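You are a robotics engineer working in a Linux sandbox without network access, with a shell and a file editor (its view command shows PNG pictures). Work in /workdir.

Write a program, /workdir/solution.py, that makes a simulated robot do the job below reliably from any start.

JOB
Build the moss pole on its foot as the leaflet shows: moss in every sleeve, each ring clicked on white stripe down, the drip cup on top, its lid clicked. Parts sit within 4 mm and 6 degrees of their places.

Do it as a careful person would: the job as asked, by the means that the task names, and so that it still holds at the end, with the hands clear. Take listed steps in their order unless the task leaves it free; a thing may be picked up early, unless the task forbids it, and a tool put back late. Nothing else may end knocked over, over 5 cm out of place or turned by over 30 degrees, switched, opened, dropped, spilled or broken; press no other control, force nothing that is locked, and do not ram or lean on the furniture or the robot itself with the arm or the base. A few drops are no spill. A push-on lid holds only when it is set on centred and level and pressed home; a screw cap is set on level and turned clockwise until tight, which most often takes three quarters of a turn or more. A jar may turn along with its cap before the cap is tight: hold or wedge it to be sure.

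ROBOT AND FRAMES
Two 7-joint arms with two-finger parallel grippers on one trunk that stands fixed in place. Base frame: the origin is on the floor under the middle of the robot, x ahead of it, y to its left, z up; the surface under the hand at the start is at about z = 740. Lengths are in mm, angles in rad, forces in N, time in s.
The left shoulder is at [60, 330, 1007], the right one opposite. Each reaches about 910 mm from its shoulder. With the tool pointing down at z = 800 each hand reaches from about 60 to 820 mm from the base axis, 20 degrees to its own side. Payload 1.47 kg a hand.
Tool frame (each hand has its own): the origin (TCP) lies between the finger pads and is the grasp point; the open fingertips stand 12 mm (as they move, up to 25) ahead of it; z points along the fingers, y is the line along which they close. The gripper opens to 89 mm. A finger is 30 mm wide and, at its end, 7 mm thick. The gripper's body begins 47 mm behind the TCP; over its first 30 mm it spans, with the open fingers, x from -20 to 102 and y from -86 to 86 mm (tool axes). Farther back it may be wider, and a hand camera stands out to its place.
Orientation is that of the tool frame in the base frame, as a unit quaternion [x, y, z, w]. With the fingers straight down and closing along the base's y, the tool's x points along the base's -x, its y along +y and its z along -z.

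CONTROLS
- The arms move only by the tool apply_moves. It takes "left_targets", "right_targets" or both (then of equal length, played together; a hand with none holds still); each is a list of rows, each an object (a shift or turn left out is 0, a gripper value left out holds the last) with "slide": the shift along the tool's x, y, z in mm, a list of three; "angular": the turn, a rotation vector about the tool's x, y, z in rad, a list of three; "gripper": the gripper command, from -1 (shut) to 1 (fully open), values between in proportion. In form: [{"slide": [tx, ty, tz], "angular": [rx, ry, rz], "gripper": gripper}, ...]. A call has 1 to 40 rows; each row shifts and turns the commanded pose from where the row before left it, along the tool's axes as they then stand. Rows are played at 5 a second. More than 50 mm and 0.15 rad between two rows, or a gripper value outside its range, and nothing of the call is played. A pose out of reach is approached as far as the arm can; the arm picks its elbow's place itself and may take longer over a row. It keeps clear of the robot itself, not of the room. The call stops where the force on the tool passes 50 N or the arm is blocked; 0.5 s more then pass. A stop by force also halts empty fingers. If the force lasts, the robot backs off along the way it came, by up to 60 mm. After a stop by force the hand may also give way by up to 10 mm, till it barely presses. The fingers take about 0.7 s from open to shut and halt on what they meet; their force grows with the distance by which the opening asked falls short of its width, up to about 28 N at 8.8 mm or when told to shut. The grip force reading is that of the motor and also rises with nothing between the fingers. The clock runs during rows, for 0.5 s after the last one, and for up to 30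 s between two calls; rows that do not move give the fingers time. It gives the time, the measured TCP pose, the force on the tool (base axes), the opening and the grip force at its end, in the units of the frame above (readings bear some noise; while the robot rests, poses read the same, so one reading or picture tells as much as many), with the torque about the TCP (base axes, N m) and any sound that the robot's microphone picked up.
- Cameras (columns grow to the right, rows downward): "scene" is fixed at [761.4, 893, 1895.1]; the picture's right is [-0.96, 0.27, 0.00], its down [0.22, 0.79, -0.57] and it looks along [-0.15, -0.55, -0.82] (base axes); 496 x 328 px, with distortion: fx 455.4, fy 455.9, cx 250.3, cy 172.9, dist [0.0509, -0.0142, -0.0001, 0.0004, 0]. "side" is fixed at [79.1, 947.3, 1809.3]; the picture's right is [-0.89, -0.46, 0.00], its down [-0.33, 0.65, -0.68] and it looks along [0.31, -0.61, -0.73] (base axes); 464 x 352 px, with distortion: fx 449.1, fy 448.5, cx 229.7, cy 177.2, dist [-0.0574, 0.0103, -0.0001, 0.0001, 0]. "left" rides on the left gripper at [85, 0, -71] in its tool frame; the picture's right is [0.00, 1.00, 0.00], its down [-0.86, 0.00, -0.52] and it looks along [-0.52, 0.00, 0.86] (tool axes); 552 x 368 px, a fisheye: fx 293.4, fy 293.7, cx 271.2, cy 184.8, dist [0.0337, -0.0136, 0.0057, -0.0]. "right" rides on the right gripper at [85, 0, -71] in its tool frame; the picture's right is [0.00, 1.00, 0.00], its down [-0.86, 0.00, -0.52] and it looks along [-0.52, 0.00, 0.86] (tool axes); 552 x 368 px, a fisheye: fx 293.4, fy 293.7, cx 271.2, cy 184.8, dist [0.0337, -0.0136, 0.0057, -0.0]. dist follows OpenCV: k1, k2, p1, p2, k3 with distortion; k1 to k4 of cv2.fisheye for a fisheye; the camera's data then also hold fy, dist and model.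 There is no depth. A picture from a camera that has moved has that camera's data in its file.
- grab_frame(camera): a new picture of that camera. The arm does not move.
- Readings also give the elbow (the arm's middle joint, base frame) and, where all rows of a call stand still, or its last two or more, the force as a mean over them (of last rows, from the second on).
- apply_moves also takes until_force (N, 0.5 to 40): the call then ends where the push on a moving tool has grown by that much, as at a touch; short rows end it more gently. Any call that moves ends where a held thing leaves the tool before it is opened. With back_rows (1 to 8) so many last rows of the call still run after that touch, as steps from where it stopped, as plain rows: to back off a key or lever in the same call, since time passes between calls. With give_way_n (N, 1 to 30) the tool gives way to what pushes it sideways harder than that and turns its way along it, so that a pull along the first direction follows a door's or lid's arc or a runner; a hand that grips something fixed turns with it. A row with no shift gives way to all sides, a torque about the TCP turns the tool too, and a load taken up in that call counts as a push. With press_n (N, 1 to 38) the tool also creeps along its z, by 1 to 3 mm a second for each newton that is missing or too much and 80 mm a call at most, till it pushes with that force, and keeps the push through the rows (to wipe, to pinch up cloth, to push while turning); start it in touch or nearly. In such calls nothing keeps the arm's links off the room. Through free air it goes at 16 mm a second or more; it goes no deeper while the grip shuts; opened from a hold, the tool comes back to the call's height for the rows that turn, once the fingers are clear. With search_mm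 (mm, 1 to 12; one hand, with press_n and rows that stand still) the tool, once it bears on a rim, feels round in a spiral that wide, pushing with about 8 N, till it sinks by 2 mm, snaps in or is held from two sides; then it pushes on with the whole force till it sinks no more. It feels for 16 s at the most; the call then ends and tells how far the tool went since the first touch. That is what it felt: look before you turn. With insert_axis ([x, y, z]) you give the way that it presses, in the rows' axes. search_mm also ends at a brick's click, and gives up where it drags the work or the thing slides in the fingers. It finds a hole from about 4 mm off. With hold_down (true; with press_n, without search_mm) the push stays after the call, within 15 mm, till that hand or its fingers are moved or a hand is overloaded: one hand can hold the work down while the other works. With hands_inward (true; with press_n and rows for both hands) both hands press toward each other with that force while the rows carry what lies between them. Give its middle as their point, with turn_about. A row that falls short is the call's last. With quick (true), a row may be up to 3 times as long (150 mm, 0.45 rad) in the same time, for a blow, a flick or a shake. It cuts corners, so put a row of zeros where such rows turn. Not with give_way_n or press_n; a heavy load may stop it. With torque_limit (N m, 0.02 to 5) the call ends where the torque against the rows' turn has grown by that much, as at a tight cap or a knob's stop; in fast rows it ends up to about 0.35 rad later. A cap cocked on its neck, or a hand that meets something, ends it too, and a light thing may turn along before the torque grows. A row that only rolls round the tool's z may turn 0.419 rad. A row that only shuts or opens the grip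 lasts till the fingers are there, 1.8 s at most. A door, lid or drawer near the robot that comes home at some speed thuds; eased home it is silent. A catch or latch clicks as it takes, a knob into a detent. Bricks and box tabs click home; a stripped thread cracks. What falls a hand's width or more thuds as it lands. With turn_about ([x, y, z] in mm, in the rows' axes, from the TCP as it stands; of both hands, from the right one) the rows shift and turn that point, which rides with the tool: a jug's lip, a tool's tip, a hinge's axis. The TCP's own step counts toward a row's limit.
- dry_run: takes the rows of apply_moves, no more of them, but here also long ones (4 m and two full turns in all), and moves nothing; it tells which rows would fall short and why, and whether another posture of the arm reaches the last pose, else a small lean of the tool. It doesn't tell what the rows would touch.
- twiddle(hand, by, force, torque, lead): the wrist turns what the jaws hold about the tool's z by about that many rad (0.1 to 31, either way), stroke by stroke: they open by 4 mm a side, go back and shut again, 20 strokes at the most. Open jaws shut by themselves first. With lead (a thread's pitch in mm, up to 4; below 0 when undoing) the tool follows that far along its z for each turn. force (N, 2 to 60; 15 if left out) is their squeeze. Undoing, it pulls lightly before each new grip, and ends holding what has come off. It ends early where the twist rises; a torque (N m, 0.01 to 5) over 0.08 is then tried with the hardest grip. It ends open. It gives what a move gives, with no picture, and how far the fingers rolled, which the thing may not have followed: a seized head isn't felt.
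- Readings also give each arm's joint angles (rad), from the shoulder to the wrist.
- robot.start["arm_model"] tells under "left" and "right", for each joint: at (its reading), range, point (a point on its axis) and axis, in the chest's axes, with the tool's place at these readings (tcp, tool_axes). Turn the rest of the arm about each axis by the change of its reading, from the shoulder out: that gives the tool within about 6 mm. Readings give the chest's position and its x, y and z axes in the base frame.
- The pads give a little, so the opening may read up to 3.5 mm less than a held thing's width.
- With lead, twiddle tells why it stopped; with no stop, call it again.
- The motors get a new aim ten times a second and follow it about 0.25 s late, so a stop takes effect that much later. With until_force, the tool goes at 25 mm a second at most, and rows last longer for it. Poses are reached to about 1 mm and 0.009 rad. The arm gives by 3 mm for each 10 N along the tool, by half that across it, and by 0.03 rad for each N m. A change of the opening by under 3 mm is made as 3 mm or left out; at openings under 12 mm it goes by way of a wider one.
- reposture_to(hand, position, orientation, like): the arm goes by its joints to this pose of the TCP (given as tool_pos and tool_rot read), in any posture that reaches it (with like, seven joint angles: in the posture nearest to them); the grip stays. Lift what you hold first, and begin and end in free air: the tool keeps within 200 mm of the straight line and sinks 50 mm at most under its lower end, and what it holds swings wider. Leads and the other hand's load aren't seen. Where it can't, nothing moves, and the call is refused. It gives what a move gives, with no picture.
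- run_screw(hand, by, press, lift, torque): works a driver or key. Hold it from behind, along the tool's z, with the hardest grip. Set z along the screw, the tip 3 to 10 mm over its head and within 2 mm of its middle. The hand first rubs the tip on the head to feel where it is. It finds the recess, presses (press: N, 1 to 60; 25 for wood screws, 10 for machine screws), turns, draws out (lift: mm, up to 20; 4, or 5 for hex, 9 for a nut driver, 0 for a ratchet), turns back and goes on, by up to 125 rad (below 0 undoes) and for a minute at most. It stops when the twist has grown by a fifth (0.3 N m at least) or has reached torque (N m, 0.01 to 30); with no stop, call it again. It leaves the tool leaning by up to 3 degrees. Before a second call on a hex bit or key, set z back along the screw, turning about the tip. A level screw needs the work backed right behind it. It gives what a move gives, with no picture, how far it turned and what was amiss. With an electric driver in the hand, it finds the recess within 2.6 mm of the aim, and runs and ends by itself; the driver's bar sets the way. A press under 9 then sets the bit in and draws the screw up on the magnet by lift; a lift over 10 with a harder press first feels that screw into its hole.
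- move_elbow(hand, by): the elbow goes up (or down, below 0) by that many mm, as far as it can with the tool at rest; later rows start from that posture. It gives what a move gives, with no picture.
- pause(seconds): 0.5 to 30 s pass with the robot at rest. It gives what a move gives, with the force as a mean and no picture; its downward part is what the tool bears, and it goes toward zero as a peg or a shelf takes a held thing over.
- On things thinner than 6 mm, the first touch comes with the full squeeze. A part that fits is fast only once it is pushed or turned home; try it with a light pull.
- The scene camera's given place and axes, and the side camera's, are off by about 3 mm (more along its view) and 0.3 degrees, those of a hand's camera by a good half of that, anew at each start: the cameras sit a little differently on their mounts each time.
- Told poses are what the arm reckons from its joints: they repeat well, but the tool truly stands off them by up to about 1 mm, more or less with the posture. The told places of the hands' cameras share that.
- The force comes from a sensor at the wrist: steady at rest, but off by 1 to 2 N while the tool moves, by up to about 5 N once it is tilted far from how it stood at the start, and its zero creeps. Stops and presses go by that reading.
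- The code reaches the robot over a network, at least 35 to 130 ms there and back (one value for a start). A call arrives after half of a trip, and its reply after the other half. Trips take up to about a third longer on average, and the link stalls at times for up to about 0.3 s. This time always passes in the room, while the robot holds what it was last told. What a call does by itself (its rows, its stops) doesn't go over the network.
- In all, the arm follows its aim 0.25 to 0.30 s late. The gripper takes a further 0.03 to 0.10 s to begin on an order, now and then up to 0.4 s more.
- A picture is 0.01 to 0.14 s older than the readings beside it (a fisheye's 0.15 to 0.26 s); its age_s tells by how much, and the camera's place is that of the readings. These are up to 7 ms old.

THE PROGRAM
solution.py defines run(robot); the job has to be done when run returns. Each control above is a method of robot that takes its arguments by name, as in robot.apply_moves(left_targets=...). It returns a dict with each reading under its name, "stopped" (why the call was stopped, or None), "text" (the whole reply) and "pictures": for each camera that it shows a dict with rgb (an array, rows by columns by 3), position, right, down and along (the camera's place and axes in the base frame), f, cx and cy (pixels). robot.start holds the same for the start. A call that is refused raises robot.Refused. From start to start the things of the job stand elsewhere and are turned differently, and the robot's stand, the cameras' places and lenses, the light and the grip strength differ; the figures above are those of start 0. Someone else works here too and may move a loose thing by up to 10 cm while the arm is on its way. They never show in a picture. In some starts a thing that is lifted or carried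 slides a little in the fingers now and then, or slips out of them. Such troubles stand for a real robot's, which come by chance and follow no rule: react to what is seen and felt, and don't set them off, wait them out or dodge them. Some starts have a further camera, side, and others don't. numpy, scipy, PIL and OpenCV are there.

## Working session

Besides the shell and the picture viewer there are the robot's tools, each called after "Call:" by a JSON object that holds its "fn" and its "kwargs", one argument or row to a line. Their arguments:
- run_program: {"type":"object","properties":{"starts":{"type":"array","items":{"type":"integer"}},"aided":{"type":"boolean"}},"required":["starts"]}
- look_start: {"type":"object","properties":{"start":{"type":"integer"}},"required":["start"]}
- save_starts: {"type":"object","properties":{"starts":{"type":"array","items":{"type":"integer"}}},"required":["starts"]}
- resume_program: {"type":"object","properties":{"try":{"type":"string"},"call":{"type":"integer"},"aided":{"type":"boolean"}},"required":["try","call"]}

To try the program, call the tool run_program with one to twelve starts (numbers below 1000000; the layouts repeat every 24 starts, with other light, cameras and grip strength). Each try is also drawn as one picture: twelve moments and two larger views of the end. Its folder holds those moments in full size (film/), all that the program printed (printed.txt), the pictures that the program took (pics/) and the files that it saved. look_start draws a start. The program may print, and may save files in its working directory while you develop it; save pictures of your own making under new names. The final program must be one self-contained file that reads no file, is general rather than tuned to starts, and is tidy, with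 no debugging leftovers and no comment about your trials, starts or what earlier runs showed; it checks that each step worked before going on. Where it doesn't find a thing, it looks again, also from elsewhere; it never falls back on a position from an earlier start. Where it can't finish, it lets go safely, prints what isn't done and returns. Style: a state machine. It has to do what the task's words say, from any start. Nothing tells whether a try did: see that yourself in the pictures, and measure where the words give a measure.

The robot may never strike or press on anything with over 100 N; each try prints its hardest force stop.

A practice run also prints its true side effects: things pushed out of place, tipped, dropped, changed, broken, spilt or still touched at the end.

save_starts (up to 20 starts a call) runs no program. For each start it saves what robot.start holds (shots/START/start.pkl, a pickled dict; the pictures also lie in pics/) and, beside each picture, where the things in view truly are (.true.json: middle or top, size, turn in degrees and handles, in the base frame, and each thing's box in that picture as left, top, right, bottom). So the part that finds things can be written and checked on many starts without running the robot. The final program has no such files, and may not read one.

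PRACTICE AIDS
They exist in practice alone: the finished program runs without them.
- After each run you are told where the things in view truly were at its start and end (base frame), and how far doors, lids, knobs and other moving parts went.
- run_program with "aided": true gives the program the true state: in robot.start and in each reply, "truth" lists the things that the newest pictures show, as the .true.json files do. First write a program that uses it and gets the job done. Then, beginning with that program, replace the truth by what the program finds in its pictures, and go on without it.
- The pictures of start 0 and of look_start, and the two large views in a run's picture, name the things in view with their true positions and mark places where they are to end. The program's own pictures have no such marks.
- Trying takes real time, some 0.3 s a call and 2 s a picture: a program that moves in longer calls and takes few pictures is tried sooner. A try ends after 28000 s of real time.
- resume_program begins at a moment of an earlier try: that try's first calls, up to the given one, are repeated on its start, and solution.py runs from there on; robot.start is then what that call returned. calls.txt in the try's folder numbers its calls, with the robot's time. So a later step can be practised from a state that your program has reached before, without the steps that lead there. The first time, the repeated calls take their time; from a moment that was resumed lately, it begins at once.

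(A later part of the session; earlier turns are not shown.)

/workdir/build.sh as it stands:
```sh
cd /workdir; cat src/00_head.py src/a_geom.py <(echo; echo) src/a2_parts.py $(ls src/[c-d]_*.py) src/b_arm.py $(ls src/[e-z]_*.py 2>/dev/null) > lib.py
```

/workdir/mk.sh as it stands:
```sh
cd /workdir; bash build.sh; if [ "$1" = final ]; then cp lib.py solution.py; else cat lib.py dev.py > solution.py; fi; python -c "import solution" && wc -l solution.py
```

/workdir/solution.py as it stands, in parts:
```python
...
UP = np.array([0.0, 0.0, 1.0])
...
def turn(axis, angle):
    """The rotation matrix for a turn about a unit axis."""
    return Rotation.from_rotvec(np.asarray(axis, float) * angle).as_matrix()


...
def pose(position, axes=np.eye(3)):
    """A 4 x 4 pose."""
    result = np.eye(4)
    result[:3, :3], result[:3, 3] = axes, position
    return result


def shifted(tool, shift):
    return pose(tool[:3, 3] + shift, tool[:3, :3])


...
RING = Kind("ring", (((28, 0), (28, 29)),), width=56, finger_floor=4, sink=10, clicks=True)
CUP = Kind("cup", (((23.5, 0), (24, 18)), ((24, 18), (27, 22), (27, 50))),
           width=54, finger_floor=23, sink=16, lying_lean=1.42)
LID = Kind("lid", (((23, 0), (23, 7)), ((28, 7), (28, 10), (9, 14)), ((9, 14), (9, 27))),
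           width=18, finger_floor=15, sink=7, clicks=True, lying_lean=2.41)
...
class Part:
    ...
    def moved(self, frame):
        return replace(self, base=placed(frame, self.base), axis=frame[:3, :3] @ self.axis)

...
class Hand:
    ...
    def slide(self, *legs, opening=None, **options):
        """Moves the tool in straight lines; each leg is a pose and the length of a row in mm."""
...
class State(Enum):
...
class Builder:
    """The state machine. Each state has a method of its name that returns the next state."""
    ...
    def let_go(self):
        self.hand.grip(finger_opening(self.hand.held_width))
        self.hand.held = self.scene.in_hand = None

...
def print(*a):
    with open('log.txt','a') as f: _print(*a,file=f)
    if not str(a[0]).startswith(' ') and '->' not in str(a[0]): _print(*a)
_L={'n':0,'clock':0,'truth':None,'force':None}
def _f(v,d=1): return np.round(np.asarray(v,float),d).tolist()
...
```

```bash
cd /workdir && for s in 5 48 49; do echo == $s; awk '/COCK/{p=1} p{print} /check->CHOOSE/{p=0}' runs/032_start$s/log.txt | cut -c1-190 | sed -e 's/the force on the tool changed by as much as was asked/FORCE/' | grep -v "reposture"; done
```

```text
== 5
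  COCK ring [238.7, 10.8]
      !123.2 left at [495.2, -171.5, 866.1] F[0.0, 0.2, 1.8] w56.1  FORCE []
      !124.9 left at [495.6, -171.8, 866.1] F[-0.2, 0.4, 2.1] w56.1  FORCE []
      !142.2 left at [495.3, -171.6, 865.5] F[-1.1, 1.4, 8.3] w56.1 None ['the left tool went since the first touch: [-0.2, 0.0, -0.3]']
      !144.1 left at [495.1, -171.2, 864.5] F[0.0, 0.1, 2.0] w56.4  FORCE []
Step 3: the ring did not find its seat.
 145.1 v15 seat->CARRY cpu0.0  held[1.2, -0.3, 24.4] tilt-0.2 w56.4 c-3.1 at[495.0, -169.9, 894.4] clicks=0
 148.1 v15 carry->AIM cpu0.3 
 150.8 v16 aim->SEAT cpu0.1  held[2.9, -0.4, 23.9] tilt-0.9 w56.1 c-3.1 qh0.97 n12 rim[501.2, -176.4, 846.1] qs0.62 seat[500.2, -174.0, 860.0]
      !155.2 left at [500.4, -174.1, 862.9] F[0.0, 0.6, 0.8] w55.5  FORCE []
      push end [501.3, -176.0, 860.4] F[-2.5, 4.4, 19.9]
 160.7 v16 seat->CHECK cpu0.0  at[499.9, -174.1, 859.7] clicks=0
 164.1 v17 check->PRESS cpu0.1 ring[500.6, -174.5, 852.4]/0 q0.98
  TRUE [-1.1, 3.2, 0.0] [('foot', [499.0, -172.0, 763.0], 0), ('sleeve', [499.0, -173.0, 803.0], 0), ('ring', [499.0, -172.0, 852.0], 0)]
      !172.9 left at [501.6, -175.4, 873.6] F[-0.6, 0.7, 3.1] w0.0  FORCE ['heard: snap']
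 174.4 v17 press->CHECK cpu0.0 
 178.0 v18 check->CHOOSE cpu0.1 ring[500.9, -174.9, 851.4]/0 q0.99
  COCK ring [295.9, 7.7]
      !272.3 right at [496.7, -175.3, 952.0] F[0.1, -0.3, 0.5] w55.2  FORCE []
      push end [498.9, -173.3, 946.5] F[-3.9, -1.0, 22.3]
 277.6 v29 seat->CHECK cpu0.0  at[497.1, -175.8, 945.5] clicks=0
 281.1 v30 check->PRESS cpu0.1 ring[500.9, -174.6, 940.0]/0 q0.99
  TRUE [0.3, -1.1, 0.0] [('sleeve', [500.0, -173.0, 891.0], 0), ('ring', [499.0, -172.0, 851.0], 0), ('ring', [500.0, -173.0, 940.0], 0)]
      !289.1 right at [503.1, -174.9, 963.1] F[-0.6, -0.7, 2.8] w0.0  FORCE ['heard: snap']
 290.4 v30 press->CHECK cpu0.0 
 294.0 v31 check->CHOOSE cpu0.1 ring[500.6, -174.5, 938.8]/0 q1.00
  COCK ring [57.0, 10.5]
      !421.9 right at [504.6, -175.7, 1041.6] F[0.0, -0.4, 0.0] w54.9  FORCE []
      !423.6 right at [505.4, -176.1, 1041.6] F[0.3, -0.5, 1.3] w54.9  FORCE []
      !440.8 right at [505.5, -175.2, 1041.0] F[0.2, -0.6, 6.5] w54.9 None ['the right tool went since the first touch: [0.6, -0.1, -0.1]']
      !442.4 right at [506.0, -175.4, 1041.4] F[0.0, -0.5, 1.5] w54.9  FORCE []
Step 9: the ring did not find its seat.
 443.5 v47 seat->CARRY cpu0.0  held[-0.2, 1.1, 25.1] tilt0.1 w54.9 c-2.4 at[504.5, -175.9, 1071.1] clicks=0
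 446.3 v47 carry->AIM cpu0.3 
 449.0 v48 aim->SEAT cpu0.1  held[-0.2, 1.1, 25.0] tilt0.1 w54.9 c-2.5 qh0.97 n2 rim[501.0, -172.7, 1022.0] qs0.98 seat[499.8, -172.8, 1036.9]
      !453.3 right at [500.4, -172.6, 1038.9] F[0.0, -0.4, 0.2] w54.9  FORCE []
      !456.6 right at [501.9, -170.6, 1033.2] F[-0.9, -0.8, 21.7] w55.2 None ['heard: snap']
      push end [501.9, -170.6, 1033.2] F[-0.9, -0.8, 21.7]
 458.9 v48 seat->CHECK cpu0.0  at[500.3, -172.4, 1032.6] clicks=1
 462.3 v49 check->CHOOSE cpu0.1 ring[501.2, -173.1, 1026.9]/0 q0.97
  COCK cup [73.3, 10.9]
      !489.8 right at [510.7, -173.7, 1074.3] F[0.6, -0.2, -0.4] w53.6  FORCE []
      !491.4 right at [510.8, -173.4, 1074.2] F[0.3, -0.3, -0.1] w53.6  FORCE []
      !508.6 right at [509.4, -173.3, 1070.8] F[0.8, -0.5, 7.4] w53.6 None ['the right tool went since the first touch: [-0.7, -0.1, -3.1]']
 510.3 v52 seat->CHECK cpu0.0  at[509.3, -173.2, 1071.0] clicks=0
 513.7 v53 check->CHOOSE cpu0.1 cup[501.0, -169.7, 1050.3]/0 q1.00
  COCK lid [167.5, 10.0]
      !539.6 right at [502.6, -163.6, 1111.9] F[0.2, -0.4, 0.4] w17.7  FORCE []
      !541.4 right at [502.8, -163.8, 1110.5] F[0.1, -0.1, 1.1] w17.7  FORCE []
      !544.8 right at [503.2, -163.6, 1107.9] F[0.1, -0.3, 2.8] w18.0  FORCE ['heard: snap']
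 547.5 v56 seat->CHECK cpu0.0  at[502.7, -164.8, 1108.4] clicks=1
 550.9 v57 check->CHOOSE cpu0.1 lid[501.3, -170.9, 1081.6]/0 q1.00
== 48
  COCK ring [184.2, 9.0]
      !122.2 right at [453.5, 51.8, 866.1] F[-0.4, 0.0, 0.7] w55.8  FORCE []
      !123.8 right at [453.5, 51.9, 865.9] F[-0.2, -0.1, 1.2] w55.8  FORCE []
      !141.1 right at [452.3, 54.3, 864.1] F[0.6, 0.5, 6.9] w55.8 None ['the right tool went since the first touch: [-1.4, 1.7, -1.1]']
      !144.4 right at [454.7, 55.8, 855.1] F[-1.1, -3.2, 23.2] w55.1 None ['heard: snap']
      push end [454.7, 55.8, 855.1] F[-1.1, -3.2, 23.2]
 147.0 v15 seat->CHECK cpu0.0  at[454.4, 54.9, 855.4] clicks=1
 150.7 v16 check->CHOOSE cpu0.1 ring[454.0, 47.5, 850.8]/0 q1.00
  COCK ring [322.9, 9.6]
      !240.3 left at [448.8, 41.9, 953.6] F[0.7, 0.0, 2.7] w55.1  FORCE []
      !242.2 left at [449.2, 41.4, 953.3] F[0.3, 0.6, 2.9] w55.1  FORCE []
      !259.4 left at [449.7, 41.9, 952.4] F[-0.4, 0.2, 9.1] w55.1 None ['the left tool went since the first touch: [0.3, 0.4, -0.3]']
      !261.1 left at [450.1, 40.3, 952.7] F[0.6, 0.7, 3.0] w55.1  FORCE []
Step 6: the ring did not find its seat.
 262.2 v27 seat->CARRY cpu0.0  held[-0.6, -0.6, 24.6] tilt0.1 w55.1 c-2.0 at[450.4, 41.0, 982.3] clicks=0
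 265.3 v27 carry->AIM cpu0.3 
 268.4 v28 aim->SEAT cpu0.1  held[0.6, -0.3, 24.4] tilt0.1 w55.1 c-2.1 qh0.95 n2 rim[452.7, 47.3, 934.0] qs1.00 seat[452.6, 46.7, 948.4]
      !272.9 left at [452.8, 46.7, 950.5] F[0.9, 0.9, 1.6] w55.1  FORCE []
      !276.1 left at [454.6, 44.1, 946.8] F[0.5, 0.6, 2.1] w55.1  FORCE ['heard: snap']
 278.4 v28 seat->CHECK cpu0.0  at[452.5, 46.3, 946.1] clicks=1
 281.9 v29 check->CHOOSE cpu0.1 ring[452.7, 47.0, 939.1]/0 q0.97
  COCK ring [117.2, 11.4]
      !470.3 left at [456.7, 46.2, 1045.1] F[0.7, 0.5, 5.1] w56.1  FORCE []
      !471.9 left at [457.5, 46.3, 1044.6] F[0.7, 0.0, 3.8] w56.1  FORCE []
      !489.2 left at [457.4, 45.3, 1043.5] F[1.0, 0.8, 9.1] w56.1 None ['the left tool went since the first touch: [0.5, -0.2, -1.3]']
      !491.1 left at [456.5, 44.8, 1041.2] F[0.6, -0.3, 4.2] w56.1  FORCE []
      push end [457.3, 43.2, 1030.4] F[1.0, -0.2, 17.2]
 497.5 v53 seat->CHECK cpu0.0  at[456.3, 44.3, 1032.3] clicks=0
 501.0 v54 check->PRESS cpu0.1 ring[451.7, 45.9, 1028.4]/0 q0.98
  TRUE [-1.2, -2.5, 0.0] [('ring', [453.0, 46.0, 851.0], 0), ('ring', [453.0, 46.0, 939.0], 0), ('ring', [453.0, 46.0, 1028.0], 0)]
      !509.2 left at [455.8, 40.5, 1049.7] F[0.3, 0.1, 4.1] w0.0  FORCE ['heard: snap']
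 510.5 v54 press->CHECK cpu0.0 
 514.3 v55 check->CHOOSE cpu0.1 ring[451.5, 46.0, 1027.3]/0 q0.98
  COCK cup [151.6, 7.5]
      !544.6 right at [454.4, 53.0, 1072.5] F[-0.1, 0.2, 0.7] w53.0  FORCE []
 545.9 v58 seat->CHECK cpu0.0  at[454.5, 53.1, 1072.4] clicks=0
 549.5 v59 check->CHOOSE cpu0.1 cup[454.0, 47.1, 1050.1]/0 q0.99
  COCK lid [206.5, 10.4]
      !577.2 right at [448.3, 52.3, 1110.4] F[0.1, 0.8, -0.2] w17.7  FORCE []
      !580.5 right at [447.9, 55.7, 1107.0] F[-0.6, 1.9, 22.5] w17.7 None ['heard: snap']
      push end [447.9, 55.7, 1107.0] F[-0.6, 1.9, 22.5]
 582.7 v62 seat->CHECK cpu0.0  at[449.0, 53.0, 1107.9] clicks=1
 587.1 v63 check->CHOOSE cpu0.1 lid[453.6, 48.5, 1081.0]/0 q0.98
== 49
  COCK ring [50.0, 8.5]
      !122.2 left at [493.0, -59.6, 865.5] F[-0.2, -0.5, 1.2] w54.7  FORCE []
      !124.0 left at [494.7, -61.6, 865.4] F[-0.3, 0.1, 2.7] w54.7  FORCE []
      !141.2 left at [493.8, -65.1, 863.8] F[0.7, 0.9, 8.3] w54.7 None ['the left tool went since the first touch: [-1.5, -2.9, -1.1]']
      !144.4 left at [493.6, -67.7, 857.0] F[-4.7, 6.0, 26.1] w54.7 None ['heard: snap']
      push end [493.6, -67.7, 857.0] F[-4.7, 6.0, 26.1]
 147.1 v15 seat->CHECK cpu0.0  at[493.3, -67.0, 857.6] clicks=1
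 150.4 v16 check->CHOOSE cpu0.1 ring[489.5, -58.3, 851.0]/0 q0.95
  COCK ring [93.2, 7.4]
      !243.5 left at [491.8, -58.4, 951.8] F[0.1, -0.4, 1.9] w55.4  FORCE []
      push end [493.2, -60.4, 945.5] F[0.4, 1.6, 19.4]
 249.8 v27 seat->CHECK cpu0.0  at[491.7, -58.5, 944.6] clicks=0
 253.1 v28 check->PRESS cpu0.1 ring[487.0, -60.0, 940.5]/0 q0.94
  TRUE [-1.9, 0.6, 0.0] [('ring', [488.0, -59.0, 851.0], 0), ('ring', [487.0, -59.0, 940.0], 0), ('board', [480.0, -61.0, 744.0], 0)]
      !261.8 left at [492.3, -64.9, 961.7] F[0.0, 0.1, 2.9] w0.0  FORCE ['heard: snap']
 263.2 v28 press->CHECK cpu0.0 
 266.7 v29 check->CHOOSE cpu0.1 ring[487.1, -59.9, 938.9]/0 q0.92
  COCK ring [126.3, 10.6]
      !353.4 right at [493.0, -55.3, 1040.1] F[0.5, 0.3, 2.2] w55.1  FORCE []
      !356.6 right at [494.6, -54.2, 1034.2] F[0.3, 1.6, 21.3] w55.4 None ['heard: snap']
      push end [494.6, -54.2, 1034.2] F[0.3, 1.6, 21.3]
 358.7 v40 seat->CHECK cpu0.0  at[492.0, -55.3, 1033.3] clicks=1
 362.0 v41 check->CHOOSE cpu0.1 ring[489.6, -58.1, 1025.7]/0 q1.00
  COCK cup [14.1, 7.9]
      !386.8 right at [490.5, -62.7, 1073.1] F[0.5, 0.1, 1.7] w53.3  FORCE []
      !388.4 right at [490.0, -62.5, 1073.0] F[0.4, 0.2, 1.9] w53.3  FORCE []
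      !405.6 right at [489.7, -62.6, 1070.9] F[0.6, -0.4, 8.7] w53.3 None ['the right tool went since the first touch: [-0.9, 0.3, -1.9]']
 407.3 v44 seat->CHECK cpu0.0  at[489.6, -62.7, 1070.9] clicks=0
 410.6 v45 check->CHOOSE cpu0.1 cup[487.3, -56.8, 1051.7]/0 q0.99
  COCK lid [311.5, 7.8]
      !436.9 right at [485.1, -59.6, 1109.4] F[0.6, 0.1, 2.8] w17.6  FORCE []
      !438.6 right at [485.4, -59.9, 1109.1] F[0.4, 0.1, 3.8] w17.6  FORCE []
      !441.9 right at [485.5, -60.0, 1108.3] F[0.4, 0.3, 4.3] w17.6  FORCE ['heard: pop']
      !442.7 right at [485.6, -60.3, 1108.3] F[0.5, 0.1, 4.7] w17.6 None ['heard: snap']
 443.7 v48 seat->CHECK cpu0.0  at[485.7, -60.4, 1107.2] clicks=0
 448.0 v49 check->PRESS cpu0.1 lid[488.4, -56.2, 1082.9]/0 q0.92
  TRUE [-0.5, 0.2, 0.0] [('ring', [488.0, -59.0, 1026.0], 0), ('lid', [488.0, -58.0, 1083.0], 0), ('board', [480.0, -61.0, 744.0], 0)]
      !454.7 right at [487.0, -58.0, 1120.7] F[0.3, -0.1, 3.6] w0.0  FORCE ['heard: snap']
 455.7 v49 press->CHECK cpu0.0 
 459.2 v50 check->CHOOSE cpu0.1 lid[488.3, -56.0, 1082.0]/0 q0.87
```

```bash
cd /workdir && cat > dev6.py <<'EOF'


# ---- practice only: lets rings, cup and lid go off-centre to exercise the repairs ----
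_seat=Builder.seat
_done=set()
def _seat2(self):
    h=self.hand; k=len(self.scene.pole)
    if h.held.kind in (RING,CUP,LID) and k not in _done:
        _done.add(k); a=_rng.uniform(0,6.28); ang=_rng.uniform(.05,.2); Rm=turn([np.cos(a),np.sin(a),0],ang)
        b=_rng.uniform(0,6.28); off=_rng.uniform(3,6)*np.array([np.cos(b),np.sin(b),0])
        p=h.held.moved(self.seat_pose).base; g=pose(p-Rm@p+off,Rm)@self.seat_pose
        h.slide((shifted(g,(h.held.kind.sink+14)*UP),5),(shifted(g,-3*UP),2),until_force=6)
        print('  COCK',h.held.kind.name,_f(np.degrees([a,ang])),_f(off))
        self.let_go(); self.felt_seated=True
        return State.CHECK
    return _seat(self)
Builder.seat=_seat2
_ck=Builder.check
def _ck2(self):
    r=_ck(self); p=self.scene.pole[0].base
    print('  TRUE',_f(self.askew),[(t['name'].split()[-1],t['centre'],t['tilt']) for t in _L['truth'] if np.hypot(t['centre'][0]-p[0],t['centre'][1]-p[1])<25 and t['name'].split()[-1] not in('core','board')][-3:])
    return r
Builder.check=_ck2
_run=run
def run(robot):
    global _rng
    _rng=np.random.default_rng(int(abs(robot.start['left_tool_pos'][0])*10)); _run(robot)
EOF
bash mk.sh && cat dev6.py >> solution.py && python -c "import solution"
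```

```text
1977 solution.py
```

Call:
{"fn": "run_program", "kwargs": {
  "starts": [50,51,52],
  "aided": true
}}

```text
start 50: the program ran to its end; ended at 561 s after 344 calls; force stops 0; side effects: none; picture: runs/033_start50/film.png
truly, at the start (base frame, mm): cast pole foot middle [556.0, -120.0, 763.0], turned 177.0 degrees; black mesh sleeve middle [523.0, 42.0, 791.0], turned -169.0 degrees; pressed moss core middle [515.0, 315.0, 788.0], turned 144.0 degrees; black mesh sleeve middle [613.0, 102.0, 791.0], turned 1.0 degrees; pressed moss core middle [419.0, 185.0, 788.0], turned -123.0 degrees; black mesh sleeve middle [590.0, 278.0, 791.0], turned 36.0 degrees; pressed moss core middle [613.0, 30.0, 788.0], turned -57.0 degrees; white drip cup middle [648.0, -234.0, 774.0], turned -57.0 degrees; green joining ring middle [407.0, 44.0, 763.0], turned -77.0 degrees; green joining ring middle [388.0, -418.0, 763.0], turned 27.0 degrees; green joining ring middle [414.0, -321.0, 763.0], turned 17.0 degrees; blue drip lid middle [520.0, -473.0, 762.0], turned 53.0 degrees; moss pole kit board middle [538.0, -91.0, 744.0], turned -89.0 degrees
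truly, at the end (base frame, mm): cast pole foot middle [556.0, -120.0, 763.0], turned 177.0 degrees; black mesh sleeve middle [556.0, -120.0, 803.0], turned 171.0 degrees; pressed moss core middle [557.0, -120.0, 979.0], turned 167.0 degrees; black mesh sleeve middle [556.0, -121.0, 891.0], turned -46.0 degrees; pressed moss core middle [557.0, -122.0, 891.0], turned 177.0 degrees; black mesh sleeve middle [557.0, -121.0, 979.0], turned -54.0 degrees; pressed moss core middle [556.0, -119.0, 803.0], turned -86.0 degrees; white drip cup middle [557.0, -120.0, 1050.0], turned -51.0 degrees; green joining ring middle [556.0, -120.0, 851.0], turned -94.0 degrees; green joining ring middle [557.0, -121.0, 1027.0], turned 39.0 degrees; green joining ring middle [556.0, -121.0, 939.0], turned 93.0 degrees; blue drip lid middle [557.0, -120.0, 1082.0], turned 130.0 degrees
Step 1: the sleeve has slipped out of the fingers.
Step 9: the part or the pole has shifted.
Step 9: the ring cannot go on the pole as it is held.
Step 9: the spot is not free.
Step 9: the part or the pole has shifted.
Step 9: the ring cannot go on the pole as it is held.
Step 9: the spot is not free.
The moss pole is built.

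start 51: the program ran to its end; ended at 493 s after 313 calls; force stops 0; side effects: none; picture: runs/033_start51/film.png
truly, at the start (base frame, mm): cast pole foot middle [345.0, -124.0, 763.0], turned -92.0 degrees; black mesh sleeve middle [578.0, 56.0, 791.0], turned -76.0 degrees; pressed moss core middle [296.0, 12.0, 788.0], turned 70.0 degrees; black mesh sleeve middle [546.0, -205.0, 791.0], turned -74.0 degrees; pressed moss core middle [310.0, 78.0, 788.0], turned -15.0 degrees; black mesh sleeve middle [397.0, 178.0, 791.0], turned -122.0 degrees; pressed moss core middle [410.0, 56.0, 788.0], turned 82.0 degrees; white drip cup middle [255.0, -447.0, 770.0], turned -167.0 degrees; green joining ring middle [284.0, -326.0, 763.0], turned -1.0 degrees; green joining ring middle [401.0, -381.0, 763.0], turned 70.0 degrees; green joining ring middle [374.0, -541.0, 763.0], turned 82.0 degrees; blue drip lid middle [499.0, -466.0, 762.0], turned -84.0 degrees; moss pole kit board middle [430.0, -160.0, 744.0], turned -90.0 degrees; moss pole leaflet middle [775.0, -309.0, 873.0], turned -101.0 degrees
truly, at the end (base frame, mm): cast pole foot middle [345.0, -124.0, 763.0], turned -92.0 degrees; black mesh sleeve middle [346.0, -124.0, 803.0], turned -96.0 degrees; pressed moss core middle [344.0, -125.0, 891.0], turned 93.0 degrees; black mesh sleeve middle [345.0, -124.0, 891.0], turned -47.0 degrees; pressed moss core middle [345.0, -125.0, 979.0], turned -25.0 degrees; black mesh sleeve middle [345.0, -124.0, 979.0], turned -93.0 degrees; pressed moss core middle [346.0, -124.0, 803.0], turned 40.0 degrees; white drip cup middle [345.0, -125.0, 1050.0], turned -34.0 degrees; green joining ring middle [346.0, -124.0, 851.0],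 turned 19.0 degrees; green joining ring middle [345.0, -124.0, 939.0], turned 123.0 degrees; green joining ring middle [345.0, -124.0, 1027.0], turned 164.0 degrees; blue drip lid middle [345.0, -125.0, 1082.0], turned 102.0 degrees
Step 6: the part or the pole has shifted.
Step 11: the lid is not between the fingers.
Step 11: the lid is not where it was seen.
Step 11: the part or the pole has shifted.
The moss pole is built.

start 52: the program ran to its end; ended at 495 s after 300 calls; force stops 0; side effects: none; picture: runs/033_start52/film.png
truly, at the start (base frame, mm): cast pole foot middle [492.0, -76.0, 763.0], turned -88.0 degrees; black mesh sleeve middle [328.0, 0.0, 791.0], turned -176.0 degrees; pressed moss core middle [498.0, 166.0, 788.0], turned -144.0 degrees; black mesh sleeve middle [478.0, 337.0, 791.0], turned -90.0 degrees; pressed moss core middle [453.0, 100.0, 788.0], turned -168.0 degrees; black mesh sleeve middle [436.0, 242.0, 791.0], turned 161.0 degrees; pressed moss core middle [381.0, 391.0, 760.0], turned 2.0 degrees; white drip cup middle [405.0, -315.0, 774.0], turned -23.0 degrees; green joining ring middle [620.0, -280.0, 763.0], turned -112.0 degrees; green joining ring middle [369.0, -102.0, 763.0], turned 71.0 degrees; green joining ring middle [353.0, -401.0, 763.0], turned 177.0 degrees; blue drip lid middle [462.0, -472.0, 762.0], turned 167.0 degrees; moss pole kit board middle [485.0, -75.0, 744.0], turned -88.0 degrees; moss pole leaflet middle [827.0, -157.0, 873.0], turned -107.0 degrees
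truly, at the end (base frame, mm): cast pole foot middle [492.0, -76.0, 763.0], turned -88.0 degrees; black mesh sleeve middle [492.0, -75.0, 803.0], turned 166.0 degrees; pressed moss core middle [492.0, -73.0, 891.0], turned -140.0 degrees; black mesh sleeve middle [492.0, -74.0, 979.0], turned -150.0 degrees; pressed moss core middle [492.0, -76.0, 803.0], turned 157.0 degrees; black mesh sleeve middle [492.0, -75.0, 891.0], turned 130.0 degrees; pressed moss core middle [493.0, -74.0, 979.0], turned 37.0 degrees; white drip cup middle [492.0, -74.0, 1050.0], turned 20.0 degrees; green joining ring middle [492.0, -75.0, 939.0], turned -75.0 degrees; green joining ring middle [492.0, -75.0, 851.0], turned 79.0 degrees; green joining ring middle [492.0, -74.0, 1027.0], turned -123.0 degrees; blue drip lid middle [492.0, -74.0, 1082.0], turned -104.0 degrees
Step 5: the moss is not where it was seen.
The moss pole is built.
```

```bash
cd /workdir && for s in 50 51 52; do echo == $s; awk '/COCK/{p=1} p{print} /check->CHOOSE/{p=0}' runs/033_start$s/log.txt | cut -c1-190 | sed -e 's/the force on the tool changed by as much as was asked/FORCE/' | grep -v "reposture" | grep -v "FORCE \[\]" | grep -v "push end"; done
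```

```text
== 50
  COCK ring [94.2, 9.6] [-1.4, -4.1, 0.0]
 173.9 v22 check->PRESS cpu0.1 ring[554.6, -122.0, 851.6]/0 q0.99
  TRUE [-0.4, 0.7, 0.0] [('foot', [556.0, -120.0, 763.0], 0), ('sleeve', [556.0, -120.0, 803.0], 0), ('ring', [555.0, -120.0, 852.0], 0)]
      !181.9 right at [561.1, -121.3, 874.5] F[-1.3, -0.3, 2.4] w0.0  FORCE ['heard: snap']
 183.2 v22 press->CHECK cpu0.0 
 186.7 v23 check->CHOOSE cpu0.1 ring[555.4, -121.9, 850.5]/0 q0.95
  COCK ring [292.7, 4.5] [1.3, 3.1, 0.0]
 281.8 v35 check->PRESS cpu0.1 ring[556.1, -122.9, 939.0]/0 q0.99
  TRUE [-0.9, 0.5, 0.0] [('sleeve', [556.0, -121.0, 891.0], 0), ('ring', [556.0, -120.0, 851.0], 0), ('ring', [556.0, -120.0, 940.0], 0)]
      !290.0 right at [556.9, -123.6, 961.7] F[-1.4, -0.2, 2.8] w0.0  FORCE ['heard: snap']
 291.4 v35 press->CHECK cpu0.0 
 295.1 v36 check->CHOOSE cpu0.1 ring[556.8, -123.3, 938.0]/0 q0.99
  COCK ring [120.1, 5.1] [-1.9, -3.1, 0.0]
 464.4 v60 check->PRESS cpu0.1 ring[556.1, -122.6, 1027.9]/0 q0.99
  TRUE [-0.4, 1.4, 0.0] [('ring', [556.0, -120.0, 851.0], 0), ('ring', [557.0, -121.0, 1028.0], 0), ('ring', [556.0, -121.0, 939.0], 0)]
      !473.0 right at [559.3, -121.1, 1049.4] F[-1.1, 0.0, 2.2] w0.0  FORCE ['heard: snap']
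 474.4 v60 press->CHECK cpu0.0 
 478.0 v61 check->CHOOSE cpu0.1 ring[556.0, -123.0, 1026.7]/0 q0.96
  COCK cup [79.6, 8.6] [3.5, 3.8, 0.0]
 507.6 v65 check->CHOOSE cpu0.1 cup[556.0, -122.4, 1050.3]/0 q0.93
  COCK lid [244.3, 3.8] [-2.2, -4.7, 0.0]
 538.1 v69 check->STRAIGHTEN cpu0.1 lid[551.7, -125.3, 1081.3]/0 q0.81
  TRUE [-5.3, -3.1, 0.0] [('ring', [557.0, -121.0, 1027.0], 0), ('ring', [556.0, -121.0, 939.0], 0), ('lid', [556.0, -122.0, 1086.0], 10)]
 543.4 v69 straighten->CARRY cpu0.0 
 546.0 v69 carry->AIM cpu0.2 
 548.7 v70 aim->SEAT cpu0.1  held[3.2, 0.6, 43.1] tilt3.7 w17.7 c-0.9 qh1.00 n2 rim[557.0, -123.8, 1075.0] qs0.96 seat[551.4, -121.8, 1110.8]
      !553.0 right at [551.8, -121.5, 1111.2] F[-0.4, 0.1, -0.3] w17.7  FORCE ['heard: snap']
 554.3 v70 seat->CHECK cpu0.0  at[551.0, -122.3, 1111.4] clicks=1
 557.6 v71 check->CHOOSE cpu0.1 lid[557.6, -122.5, 1081.2]/0 q1.00
== 51
  COCK ring [338.9, 6.4] [-0.3, -5.0, 0.0]
 121.2 v16 check->STRAIGHTEN cpu0.1 ring[348.1, -132.3, 851.0]/0 q0.49
  TRUE [2.3, -8.8, 0.0] [('foot', [345.0, -124.0, 763.0], 0), ('sleeve', [345.0, -124.0, 803.0], 0), ('ring', [345.0, -131.0, 855.0], 17)]
 126.6 v16 straighten->CARRY cpu0.0 
 129.1 v16 carry->AIM cpu0.3 
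 131.9 v17 aim->SEAT cpu0.3  held[1.1, 0.4, 24.5] tilt0.1 w55.6 c-3.4 qh0.85 n38 rim[345.5, -123.9, 846.0] qs0.96 seat[346.5, -124.7, 860.5]
      !154.9 left at [345.3, -128.7, 861.0] F[2.8, 2.7, 7.6] w55.3 None ['the left tool went since the first touch: [-1.5, -3.3, 0.4]']
      !158.1 left at [346.8, -127.9, 849.0] F[2.8, 10.2, 20.2] w54.7 None ['heard: snap']
 160.4 v17 seat->CHECK cpu0.0  at[346.4, -127.2, 849.1] clicks=1
 163.6 v18 check->CHOOSE cpu0.1 ring[345.2, -124.0, 851.2]/0 q0.97
  COCK ring [127.3, 9.2] [1.2, 5.2, 0.0]
 251.8 v30 check->STRAIGHTEN cpu0.1 ring[348.5, -116.9, 939.2]/0 q0.51
  TRUE [3.6, 7.3, 0.0] [('sleeve', [344.0, -125.0, 891.0], 0), ('ring', [345.0, -124.0, 851.0], 0), ('ring', [348.0, -119.0, 943.0], 16)]
 257.1 v30 straighten->CARRY cpu0.0 
 259.9 v30 carry->AIM cpu0.3 
Step 6: the part or the pole has shifted.
 260.9 v31 aim->CARRY cpu0.4  held[4.8, -0.6, 25.2] tilt-9.4 w55.3 c-5.7 qh0.33 n38 rim[346.0, -123.2, 933.5] qs0.96 seat[344.4, -123.4, 948.5]
 264.4 v31 carry->AIM cpu0.4 
 266.9 v32 aim->SEAT cpu0.1  held[5.2, -0.3, 24.3] tilt-9.5 w55.3 c-5.7 qh0.95 n2 rim[344.6, -123.4, 933.9] qs0.83 seat[343.7, -122.8, 948.8]
      !274.3 right at [345.4, -122.3, 946.6] F[-0.4, -0.5, 1.8] w55.3  FORCE ['heard: snap']
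 276.3 v32 seat->CHECK cpu0.0  at[342.8, -123.1, 946.7] clicks=1
 279.6 v33 check->CHOOSE cpu0.1 ring[344.4, -123.0, 939.4]/0 q1.00
  COCK ring [261.9, 7.8] [-0.7, -5.9, 0.0]
 363.1 v45 check->STRAIGHTEN cpu0.1 ring[340.6, -132.4, 1028.1]/0 q0.56
  TRUE [-3.3, -8.2, 0.0] [('ring', [345.0, -124.0, 851.0], 0), ('ring', [345.0, -125.0, 939.0], 0), ('ring', [343.0, -132.0, 1031.0], 17)]
 372.5 v45 straighten->CHECK cpu0.0 
 375.7 v46 check->PRESS cpu0.1 ring[342.8, -124.5, 1028.0]/0 q0.97
  TRUE [-1.0, -0.3, 0.0] [('ring', [345.0, -124.0, 851.0], 0), ('ring', [345.0, -124.0, 939.0], 0), ('ring', [345.0, -124.0, 1028.0], 0)]
      !384.8 right at [341.0, -120.3, 1051.1] F[-1.1, 0.3, 3.1] w0.0  FORCE ['heard: snap']
 386.0 v46 press->CHECK cpu0.0 
 389.4 v47 check->CHOOSE cpu0.1 ring[343.2, -124.2, 1026.8]/0 q1.00
  COCK cup [266.7, 8.3] [-1.5, 2.6, 0.0]
 419.4 v51 check->CHOOSE cpu0.1 cup[344.6, -122.7, 1050.1]/0 q0.93
  COCK lid [3.5, 4.8] [-4.1, 0.8, 0.0]
 461.4 v58 check->STRAIGHTEN cpu0.1 lid[336.1, -119.3, 1082.1]/0 q0.72
  TRUE [-8.5, 4.4, 0.0] [('ring', [345.0, -124.0, 939.0], 0), ('ring', [345.0, -124.0, 1027.0], 0), ('lid', [343.0, -125.0, 1086.0], 10)]
 466.8 v58 straighten->CARRY cpu0.0 
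 469.7 v58 carry->AIM cpu0.3 
Step 11: the part or the pole has shifted.
 470.8 v59 aim->CARRY cpu0.6  held[4.4, -0.3, 43.1] tilt4.5 w17.7 c-5.6 qh0.48 n38 rim[344.1, -123.6, 1075.0] qs0.98 seat[343.1, -123.3, 1107.5]
 474.3 v59 carry->AIM cpu0.3 
 476.9 v60 aim->SEAT cpu0.1  held[7.0, 0.5, 40.1] tilt1.3 w17.7 c-5.6 qh0.98 n2 rim[343.4, -124.5, 1075.0] qs0.92 seat[335.6, -124.0, 1107.9]
      !484.3 right at [337.8, -122.5, 1105.4] F[-1.9, -1.0, 24.9] w17.2 None ['heard: snap']
 486.8 v60 seat->CHECK cpu0.0  at[336.5, -123.8, 1106.4] clicks=1
 490.2 v61 check->CHOOSE cpu0.1 lid[343.3, -124.4, 1081.7]/0 q1.00
== 52
  COCK ring [112.6, 10.8] [0.5, 3.5, 0.0]
 124.1 v16 check->PRESS cpu0.1 ring[490.9, -72.5, 852.2]/0 q1.00
  TRUE [-1.8, -0.8, 0.0] [('foot', [492.0, -76.0, 763.0], 0), ('sleeve', [492.0, -75.0, 803.0], 0), ('ring', [492.0, -75.0, 852.0], 0)]
      !132.4 left at [498.8, -71.1, 875.5] F[-0.6, 0.1, 2.7] w0.0  FORCE ['heard: snap']
 133.6 v16 press->CHECK cpu0.0 
 137.3 v17 check->CHOOSE cpu0.1 ring[491.1, -73.2, 851.2]/0 q0.99
  COCK ring [60.5, 5.3] [-2.6, 3.8, 0.0]
 233.0 v30 check->PRESS cpu0.1 ring[491.6, -74.4, 939.7]/0 q0.99
  TRUE [0.1, 1.3, 0.0] [('sleeve', [492.0, -75.0, 891.0], 0), ('ring', [492.0, -75.0, 940.0], 0), ('ring', [492.0, -76.0, 851.0], 0)]
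      !241.1 right at [495.8, -74.6, 962.2] F[-0.1, 0.0, 3.4] w0.0  FORCE ['heard: snap']
 242.3 v30 press->CHECK cpu0.0 
 245.9 v31 check->CHOOSE cpu0.1 ring[491.7, -74.0, 938.7]/0 q0.98
  COCK ring [313.5, 9.1] [-2.7, 3.4, 0.0]
 373.2 v47 check->PRESS cpu0.1 ring[491.9, -75.9, 1028.0]/0 q1.00
  TRUE [-0.4, -1.5, 0.0] [('ring', [492.0, -75.0, 939.0], 0), ('ring', [492.0, -75.0, 851.0], 0), ('ring', [492.0, -75.0, 1028.0], 0)]
 383.6 v47 press->CHECK cpu0.0 
 387.2 v48 check->PRESS cpu0.1 ring[492.4, -75.3, 1027.8]/0 q1.00
  TRUE [0.1, -0.6, 0.0] [('ring', [492.0, -75.0, 939.0], 0), ('ring', [492.0, -75.0, 851.0], 0), ('ring', [493.0, -74.0, 1028.0], 0)]
      !396.4 right at [494.4, -73.3, 1052.1] F[-0.5, -0.2, 3.7] w0.0  FORCE ['heard: snap']
 397.7 v48 press->CHECK cpu0.0 
 401.3 v49 check->CHOOSE cpu0.1 ring[492.2, -75.2, 1026.6]/0 q1.00
  COCK cup [278.5, 7.7] [0.1, 4.4, 0.0]
 436.3 v53 check->CHOOSE cpu0.1 cup[492.0, -71.5, 1050.3]/0 q1.00
  COCK lid [45.1, 6.8] [-4.6, 0.9, 0.0]
 466.6 v57 check->STRAIGHTEN cpu0.1 lid[484.7, -75.9, 1082.2]/0 q0.85
  TRUE [-7.5, -0.9, 0.0] [('ring', [492.0, -75.0, 851.0], 0), ('ring', [492.0, -74.0, 1027.0], 0), ('lid', [491.0, -75.0, 1086.0], 9)]
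 472.4 v57 straighten->CARRY cpu0.0 
 475.4 v57 carry->AIM cpu0.2 
 477.9 v58 aim->SEAT cpu0.1  held[6.1, 0.6, 38.8] tilt3.6 w17.6 c-1.7 qh0.98 n2 rim[491.0, -74.6, 1075.0] qs0.96 seat[482.6, -76.2, 1106.3]
      !485.5 right at [483.8, -75.1, 1106.3] F[-0.1, 0.3, 3.0] w17.6  FORCE ['heard: snap']
 487.6 v58 seat->CHECK cpu0.0  at[481.2, -77.7, 1105.1] clicks=1
 491.0 v59 check->CHOOSE cpu0.1 lid[491.5, -74.5, 1081.8]/0 q1.00
```

```bash
cd /workdir && awk '/Step 9: the part or the pole has shifted/{c++} c{print}' runs/033_start50/log.txt | head -42 | cut -c1-230; grep -B6 "Step 9: the part or the pole has shifted" runs/033_start50/log.txt | head -8 | cut -c1-230; echo; grep -B12 -A12 "spot is not free" runs/032_start48/log.txt | cut -c1-230
```

```text
Step 9: the part or the pole has shifted.
 378.5 v47 aim->CARRY cpu0.4  held[-0.4, 1.1, 18.2] tilt4.4 w54.9 c-0.7 qh0.66 n38 rim[558.4, -122.3, 1022.0] qs0.92 seat[557.4, -111.2, 1025.2]
Step 9: the ring cannot go on the pole as it is held.
 378.5 v47 carry->SET_DOWN cpu0.0 
Step 9: the spot is not free.
 383.4 v48 set_down->SET_DOWN cpu0.9 
      !393.4 right at [561.2, -341.0, 771.6] F[-0.3, -0.1, 0.2] w54.9  the force on the tool changed by as much as was asked []
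 398.3 v50 set_down->CHOOSE cpu0.7 
 400.7 v50 choose->APPROACH cpu1.0 right ring[559.7, -340.0, 763.5]/0 relay=False cost17.3 z[0.0, 0.0, -1.0] q[1.9, -0.7, -1.7, 2.0, -0.8, 1.1, 1.8]
 407.0 v51 approach->GRASP cpu0.1 ring[563.7, -346.9, 763.5]/0
 411.7 v52 grasp->CARRY cpu0.1 ring[563.1, -346.7, 763.3]/1 q0.95 held[-0.2, 0.0, 25.5] tilt-0.0 w54.9 c-0.8
 415.7 v52 carry->AIM cpu0.3 
Step 9: the part or the pole has shifted.
 416.8 v53 aim->CARRY cpu0.1  held[-1.5, 1.6, 21.1] tilt-0.5 w54.9 c-0.9 qh0.98 n2 rim[557.1, -123.2, 1021.9] qs0.98 seat[557.4, -111.2, 1025.2]
Step 9: the ring cannot go on the pole as it is held.
 416.8 v53 carry->SET_DOWN cpu0.0 
Step 9: the spot is not free.
 421.7 v54 set_down->SET_DOWN cpu0.9 
      !431.8 right at [560.3, -342.3, 771.0] F[-0.2, 0.0, -0.2] w54.9  the force on the tool changed by as much as was asked []
 436.8 v56 set_down->CHOOSE cpu0.9 
 440.0 v56 choose->APPROACH cpu0.9 right ring[559.8, -340.0, 763.5]/0 relay=False cost27.7 z[0.0, 0.0, -1.0] q[0.9, 0.4, -1.0, 2.0, 0.4, 0.9, 2.1]
 446.4 v57 approach->GRASP cpu0.1 ring[559.4, -340.5, 763.5]/0
 451.1 v58 grasp->CARRY cpu0.1 ring[559.7, -340.5, 763.9]/1 q0.93 held[-0.3, 0.0, 25.4] tilt0.1 w56.1 c-0.8
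 454.5 v58 carry->AIM cpu0.3 
 457.1 v59 aim->SEAT cpu0.1  held[-0.1, 1.2, 25.0] tilt0.1 w56.1 c-0.9 qh0.94 n2 rim[556.1, -123.0, 1021.9] qs0.99 seat[557.3, -122.8, 1036.9]
      !460.1 right at [558.9, -125.1, 1049.4] F[-0.8, 0.3, 0.5] w56.1  the force on the tool changed by as much as was asked []
  COCK ring [120.1, 5.1] [-1.9, -3.1, 0.0]
 464.4 v60 check->PRESS cpu0.1 ring[556.1, -122.6, 1027.9]/0 q0.99
  TRUE [-0.4, 1.4, 0.0] [('ring', [556.0, -120.0, 851.0], 0), ('ring', [557.0, -121.0, 1028.0], 0), ('ring', [556.0, -121.0, 939.0], 0)]
      !473.0 right at [559.3, -121.1, 1049.4] F[-1.1, 0.0, 2.2] w0.0  the force on the tool changed by as much as was asked ['heard: snap']
 474.4 v60 press->CHECK cpu0.0 
 478.0 v61 check->CHOOSE cpu0.1 ring[556.0, -123.0, 1026.7]/0 q0.96
  TRUE [-0.2, 0.2, 0.0] [('ring', [556.0, -120.0, 851.0], 0), ('ring', [557.0, -121.0, 1027.0], 0), ('ring', [556.0, -121.0, 939.0], 0)]
 482.5 v61 choose->APPROACH cpu0.8 right cup[647.0, -233.0, 774.0]/0 relay=False cost7.0 z[0.0, 0.0, -1.0] q[-0.4, 0.6, 0.7, 1.6, -0.5, 1.1, 1.5]
 488.0 v62 approach->GRASP cpu0.1 cup[647.5, -235.9, 774.0]/0
 492.6 v63 grasp->CARRY cpu0.1 cup[647.3, -236.1, 774.3]/0 q0.72 held[0.5, 0.0, 44.8] tilt-0.1 w53.9 c-0.8
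 496.7 v63 carry->AIM cpu0.2 
 499.4 v64 aim->SEAT cpu0.1  held[0.1, 1.3, 45.0] tilt0.4 w53.9 c-0.8 qh0.86 n2 rim[556.1, -122.8, 1040.9] qs0.98 seat[557.0, -121.8, 1070.0]
      !502.5 right at [567.1, -119.7, 1088.5] F[-0.1, 0.1, 0.4] w53.9  the force on the tool changed by as much as was asked []
  COCK cup [79.6, 8.6] [3.5, 3.8, 0.0]
 507.6 v65 check->CHOOSE cpu0.1 cup[556.0, -122.4, 1050.3]/0 q0.93
  TRUE [-0.2, 0.5, 0.0] [('ring', [556.0, -120.0, 851.0], 0), ('ring', [557.0, -121.0, 1027.0], 0), ('ring', [556.0, -121.0, 939.0], 0)]
 356.4 v44 check->CHOOSE cpu0.1 sleeve[558.8, -120.9, 978.9]/0 q0.88
  TRUE [-0.1, 0.2, 0.0] [('sleeve', [557.0, -121.0, 979.0], 0), ('ring', [556.0, -120.0, 851.0], 0), ('ring', [556.0, -121.0, 939.0], 0)]
 362.2 v44 choose->APPROACH cpu1.1 right ring[388.4, -418.1, 763.5]/0 relay=False cost16.6 z[0.0, 0.0, -1.0] q[0.9, -0.7, -1.1, 2.6, -0.7, 1.0, 1.6]
 368.5 v45 approach->GRASP cpu0.1 ring[386.5, -419.0, 763.5]/0
 373.2 v46 grasp->CARRY cpu0.1 ring[386.2, -419.4, 763.4]/0 q0.93 held[0.6, 0.0, 25.3] tilt-0.2 w54.9 c-0.6
 377.4 v46 carry->AIM cpu0.5 
Step 9: the part or the pole has shifted.
--

Step 9: the ring is not where it was seen.
 396.3 v44 approach->CHOOSE cpu0.2 ring[417.5, -308.8, 763.5]/0
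 399.8 v44 choose->APPROACH cpu1.4 right ring[497.1, -325.6, 763.5]/0 relay=False cost18.2 z[0.0, 0.0, -1.0] q[-1.6, -0.3, 1.6, 2.3, 0.4, 0.9, 0.3]
 406.3 v45 approach->GRASP cpu0.1 ring[496.2, -324.6, 763.5]/0
 411.2 v46 grasp->CARRY cpu0.1 ring[496.4, -325.0, 764.1]/1 q0.99 held[0.8, 0.0, 25.1] tilt-0.2 w54.7 c-1.5
 414.7 v46 carry->AIM cpu0.3 
Step 9: the part or the pole has shifted.
 415.9 v47 aim->CARRY cpu0.1  held[0.2, -2.0, 19.7] tilt1.3 w54.7 c-1.6 qh0.95 n2 rim[452.0, 49.4, 1021.9] qs0.97 seat[452.3, 45.6, 1028.2]
Step 9: the ring cannot go on the pole as it is held.
 415.9 v47 carry->SET_DOWN cpu0.0 
      refused it found no way there; nothing moved
      reposture right False [521.0, -102.0, 883.0] [-0.44, 0.38, 0.97, 2.0, -0.38, 0.93, -0.32] [-0.56, -0.7, 0.59, -0.3, 0.69, 0.52, 0.06]
Step 9: the spot is not free.
 420.6 v48 set_down->SET_DOWN cpu0.7 
      !431.0 right at [520.9, -98.7, 771.8] F[0.1, 0.1, 0.4] w54.7  the force on the tool changed by as much as was asked []
 436.0 v50 set_down->CHOOSE cpu0.9 
 446.9 v50 choose->APPROACH cpu1.7 left ring[519.9, -100.1, 763.5]/0 relay=False cost14.5 z[0.14, 0.14, -0.98] q[0.3, 0.8, 0.9, 1.4, -0.8, 1.3, 2.0]
 454.1 v51 approach->GRASP cpu0.1 ring[520.0, -98.9, 763.5]/0
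 459.2 v52 grasp->CARRY cpu0.1 ring[520.2, -99.0, 764.3]/0 q0.97 held[-1.8, 0.0, 27.5] tilt11.6 w56.1 c-2.0
 461.8 v52 carry->AIM cpu0.2 
 464.9 v53 aim->SEAT cpu0.1  held[-2.1, -0.5, 27.2] tilt10.7 w56.1 c-2.1 qh0.99 n2 rim[452.3, 47.3, 1022.0] qs1.00 seat[452.0, 44.3, 1039.0]
  COCK ring [117.2, 11.4]
      !470.3 left at [456.7, 46.2, 1045.1] F[0.7, 0.5, 5.1] w56.1  the force on the tool changed by as much as was asked []
      !471.9 left at [457.5, 46.3, 1044.6] F[0.7, 0.0, 3.8] w56.1  the force on the tool changed by as much as was asked []
      !489.2 left at [457.4, 45.3, 1043.5] F[1.0, 0.8, 9.1] w56.1 None ['the left tool went since the first touch: [0.5, -0.2, -1.3]']
```

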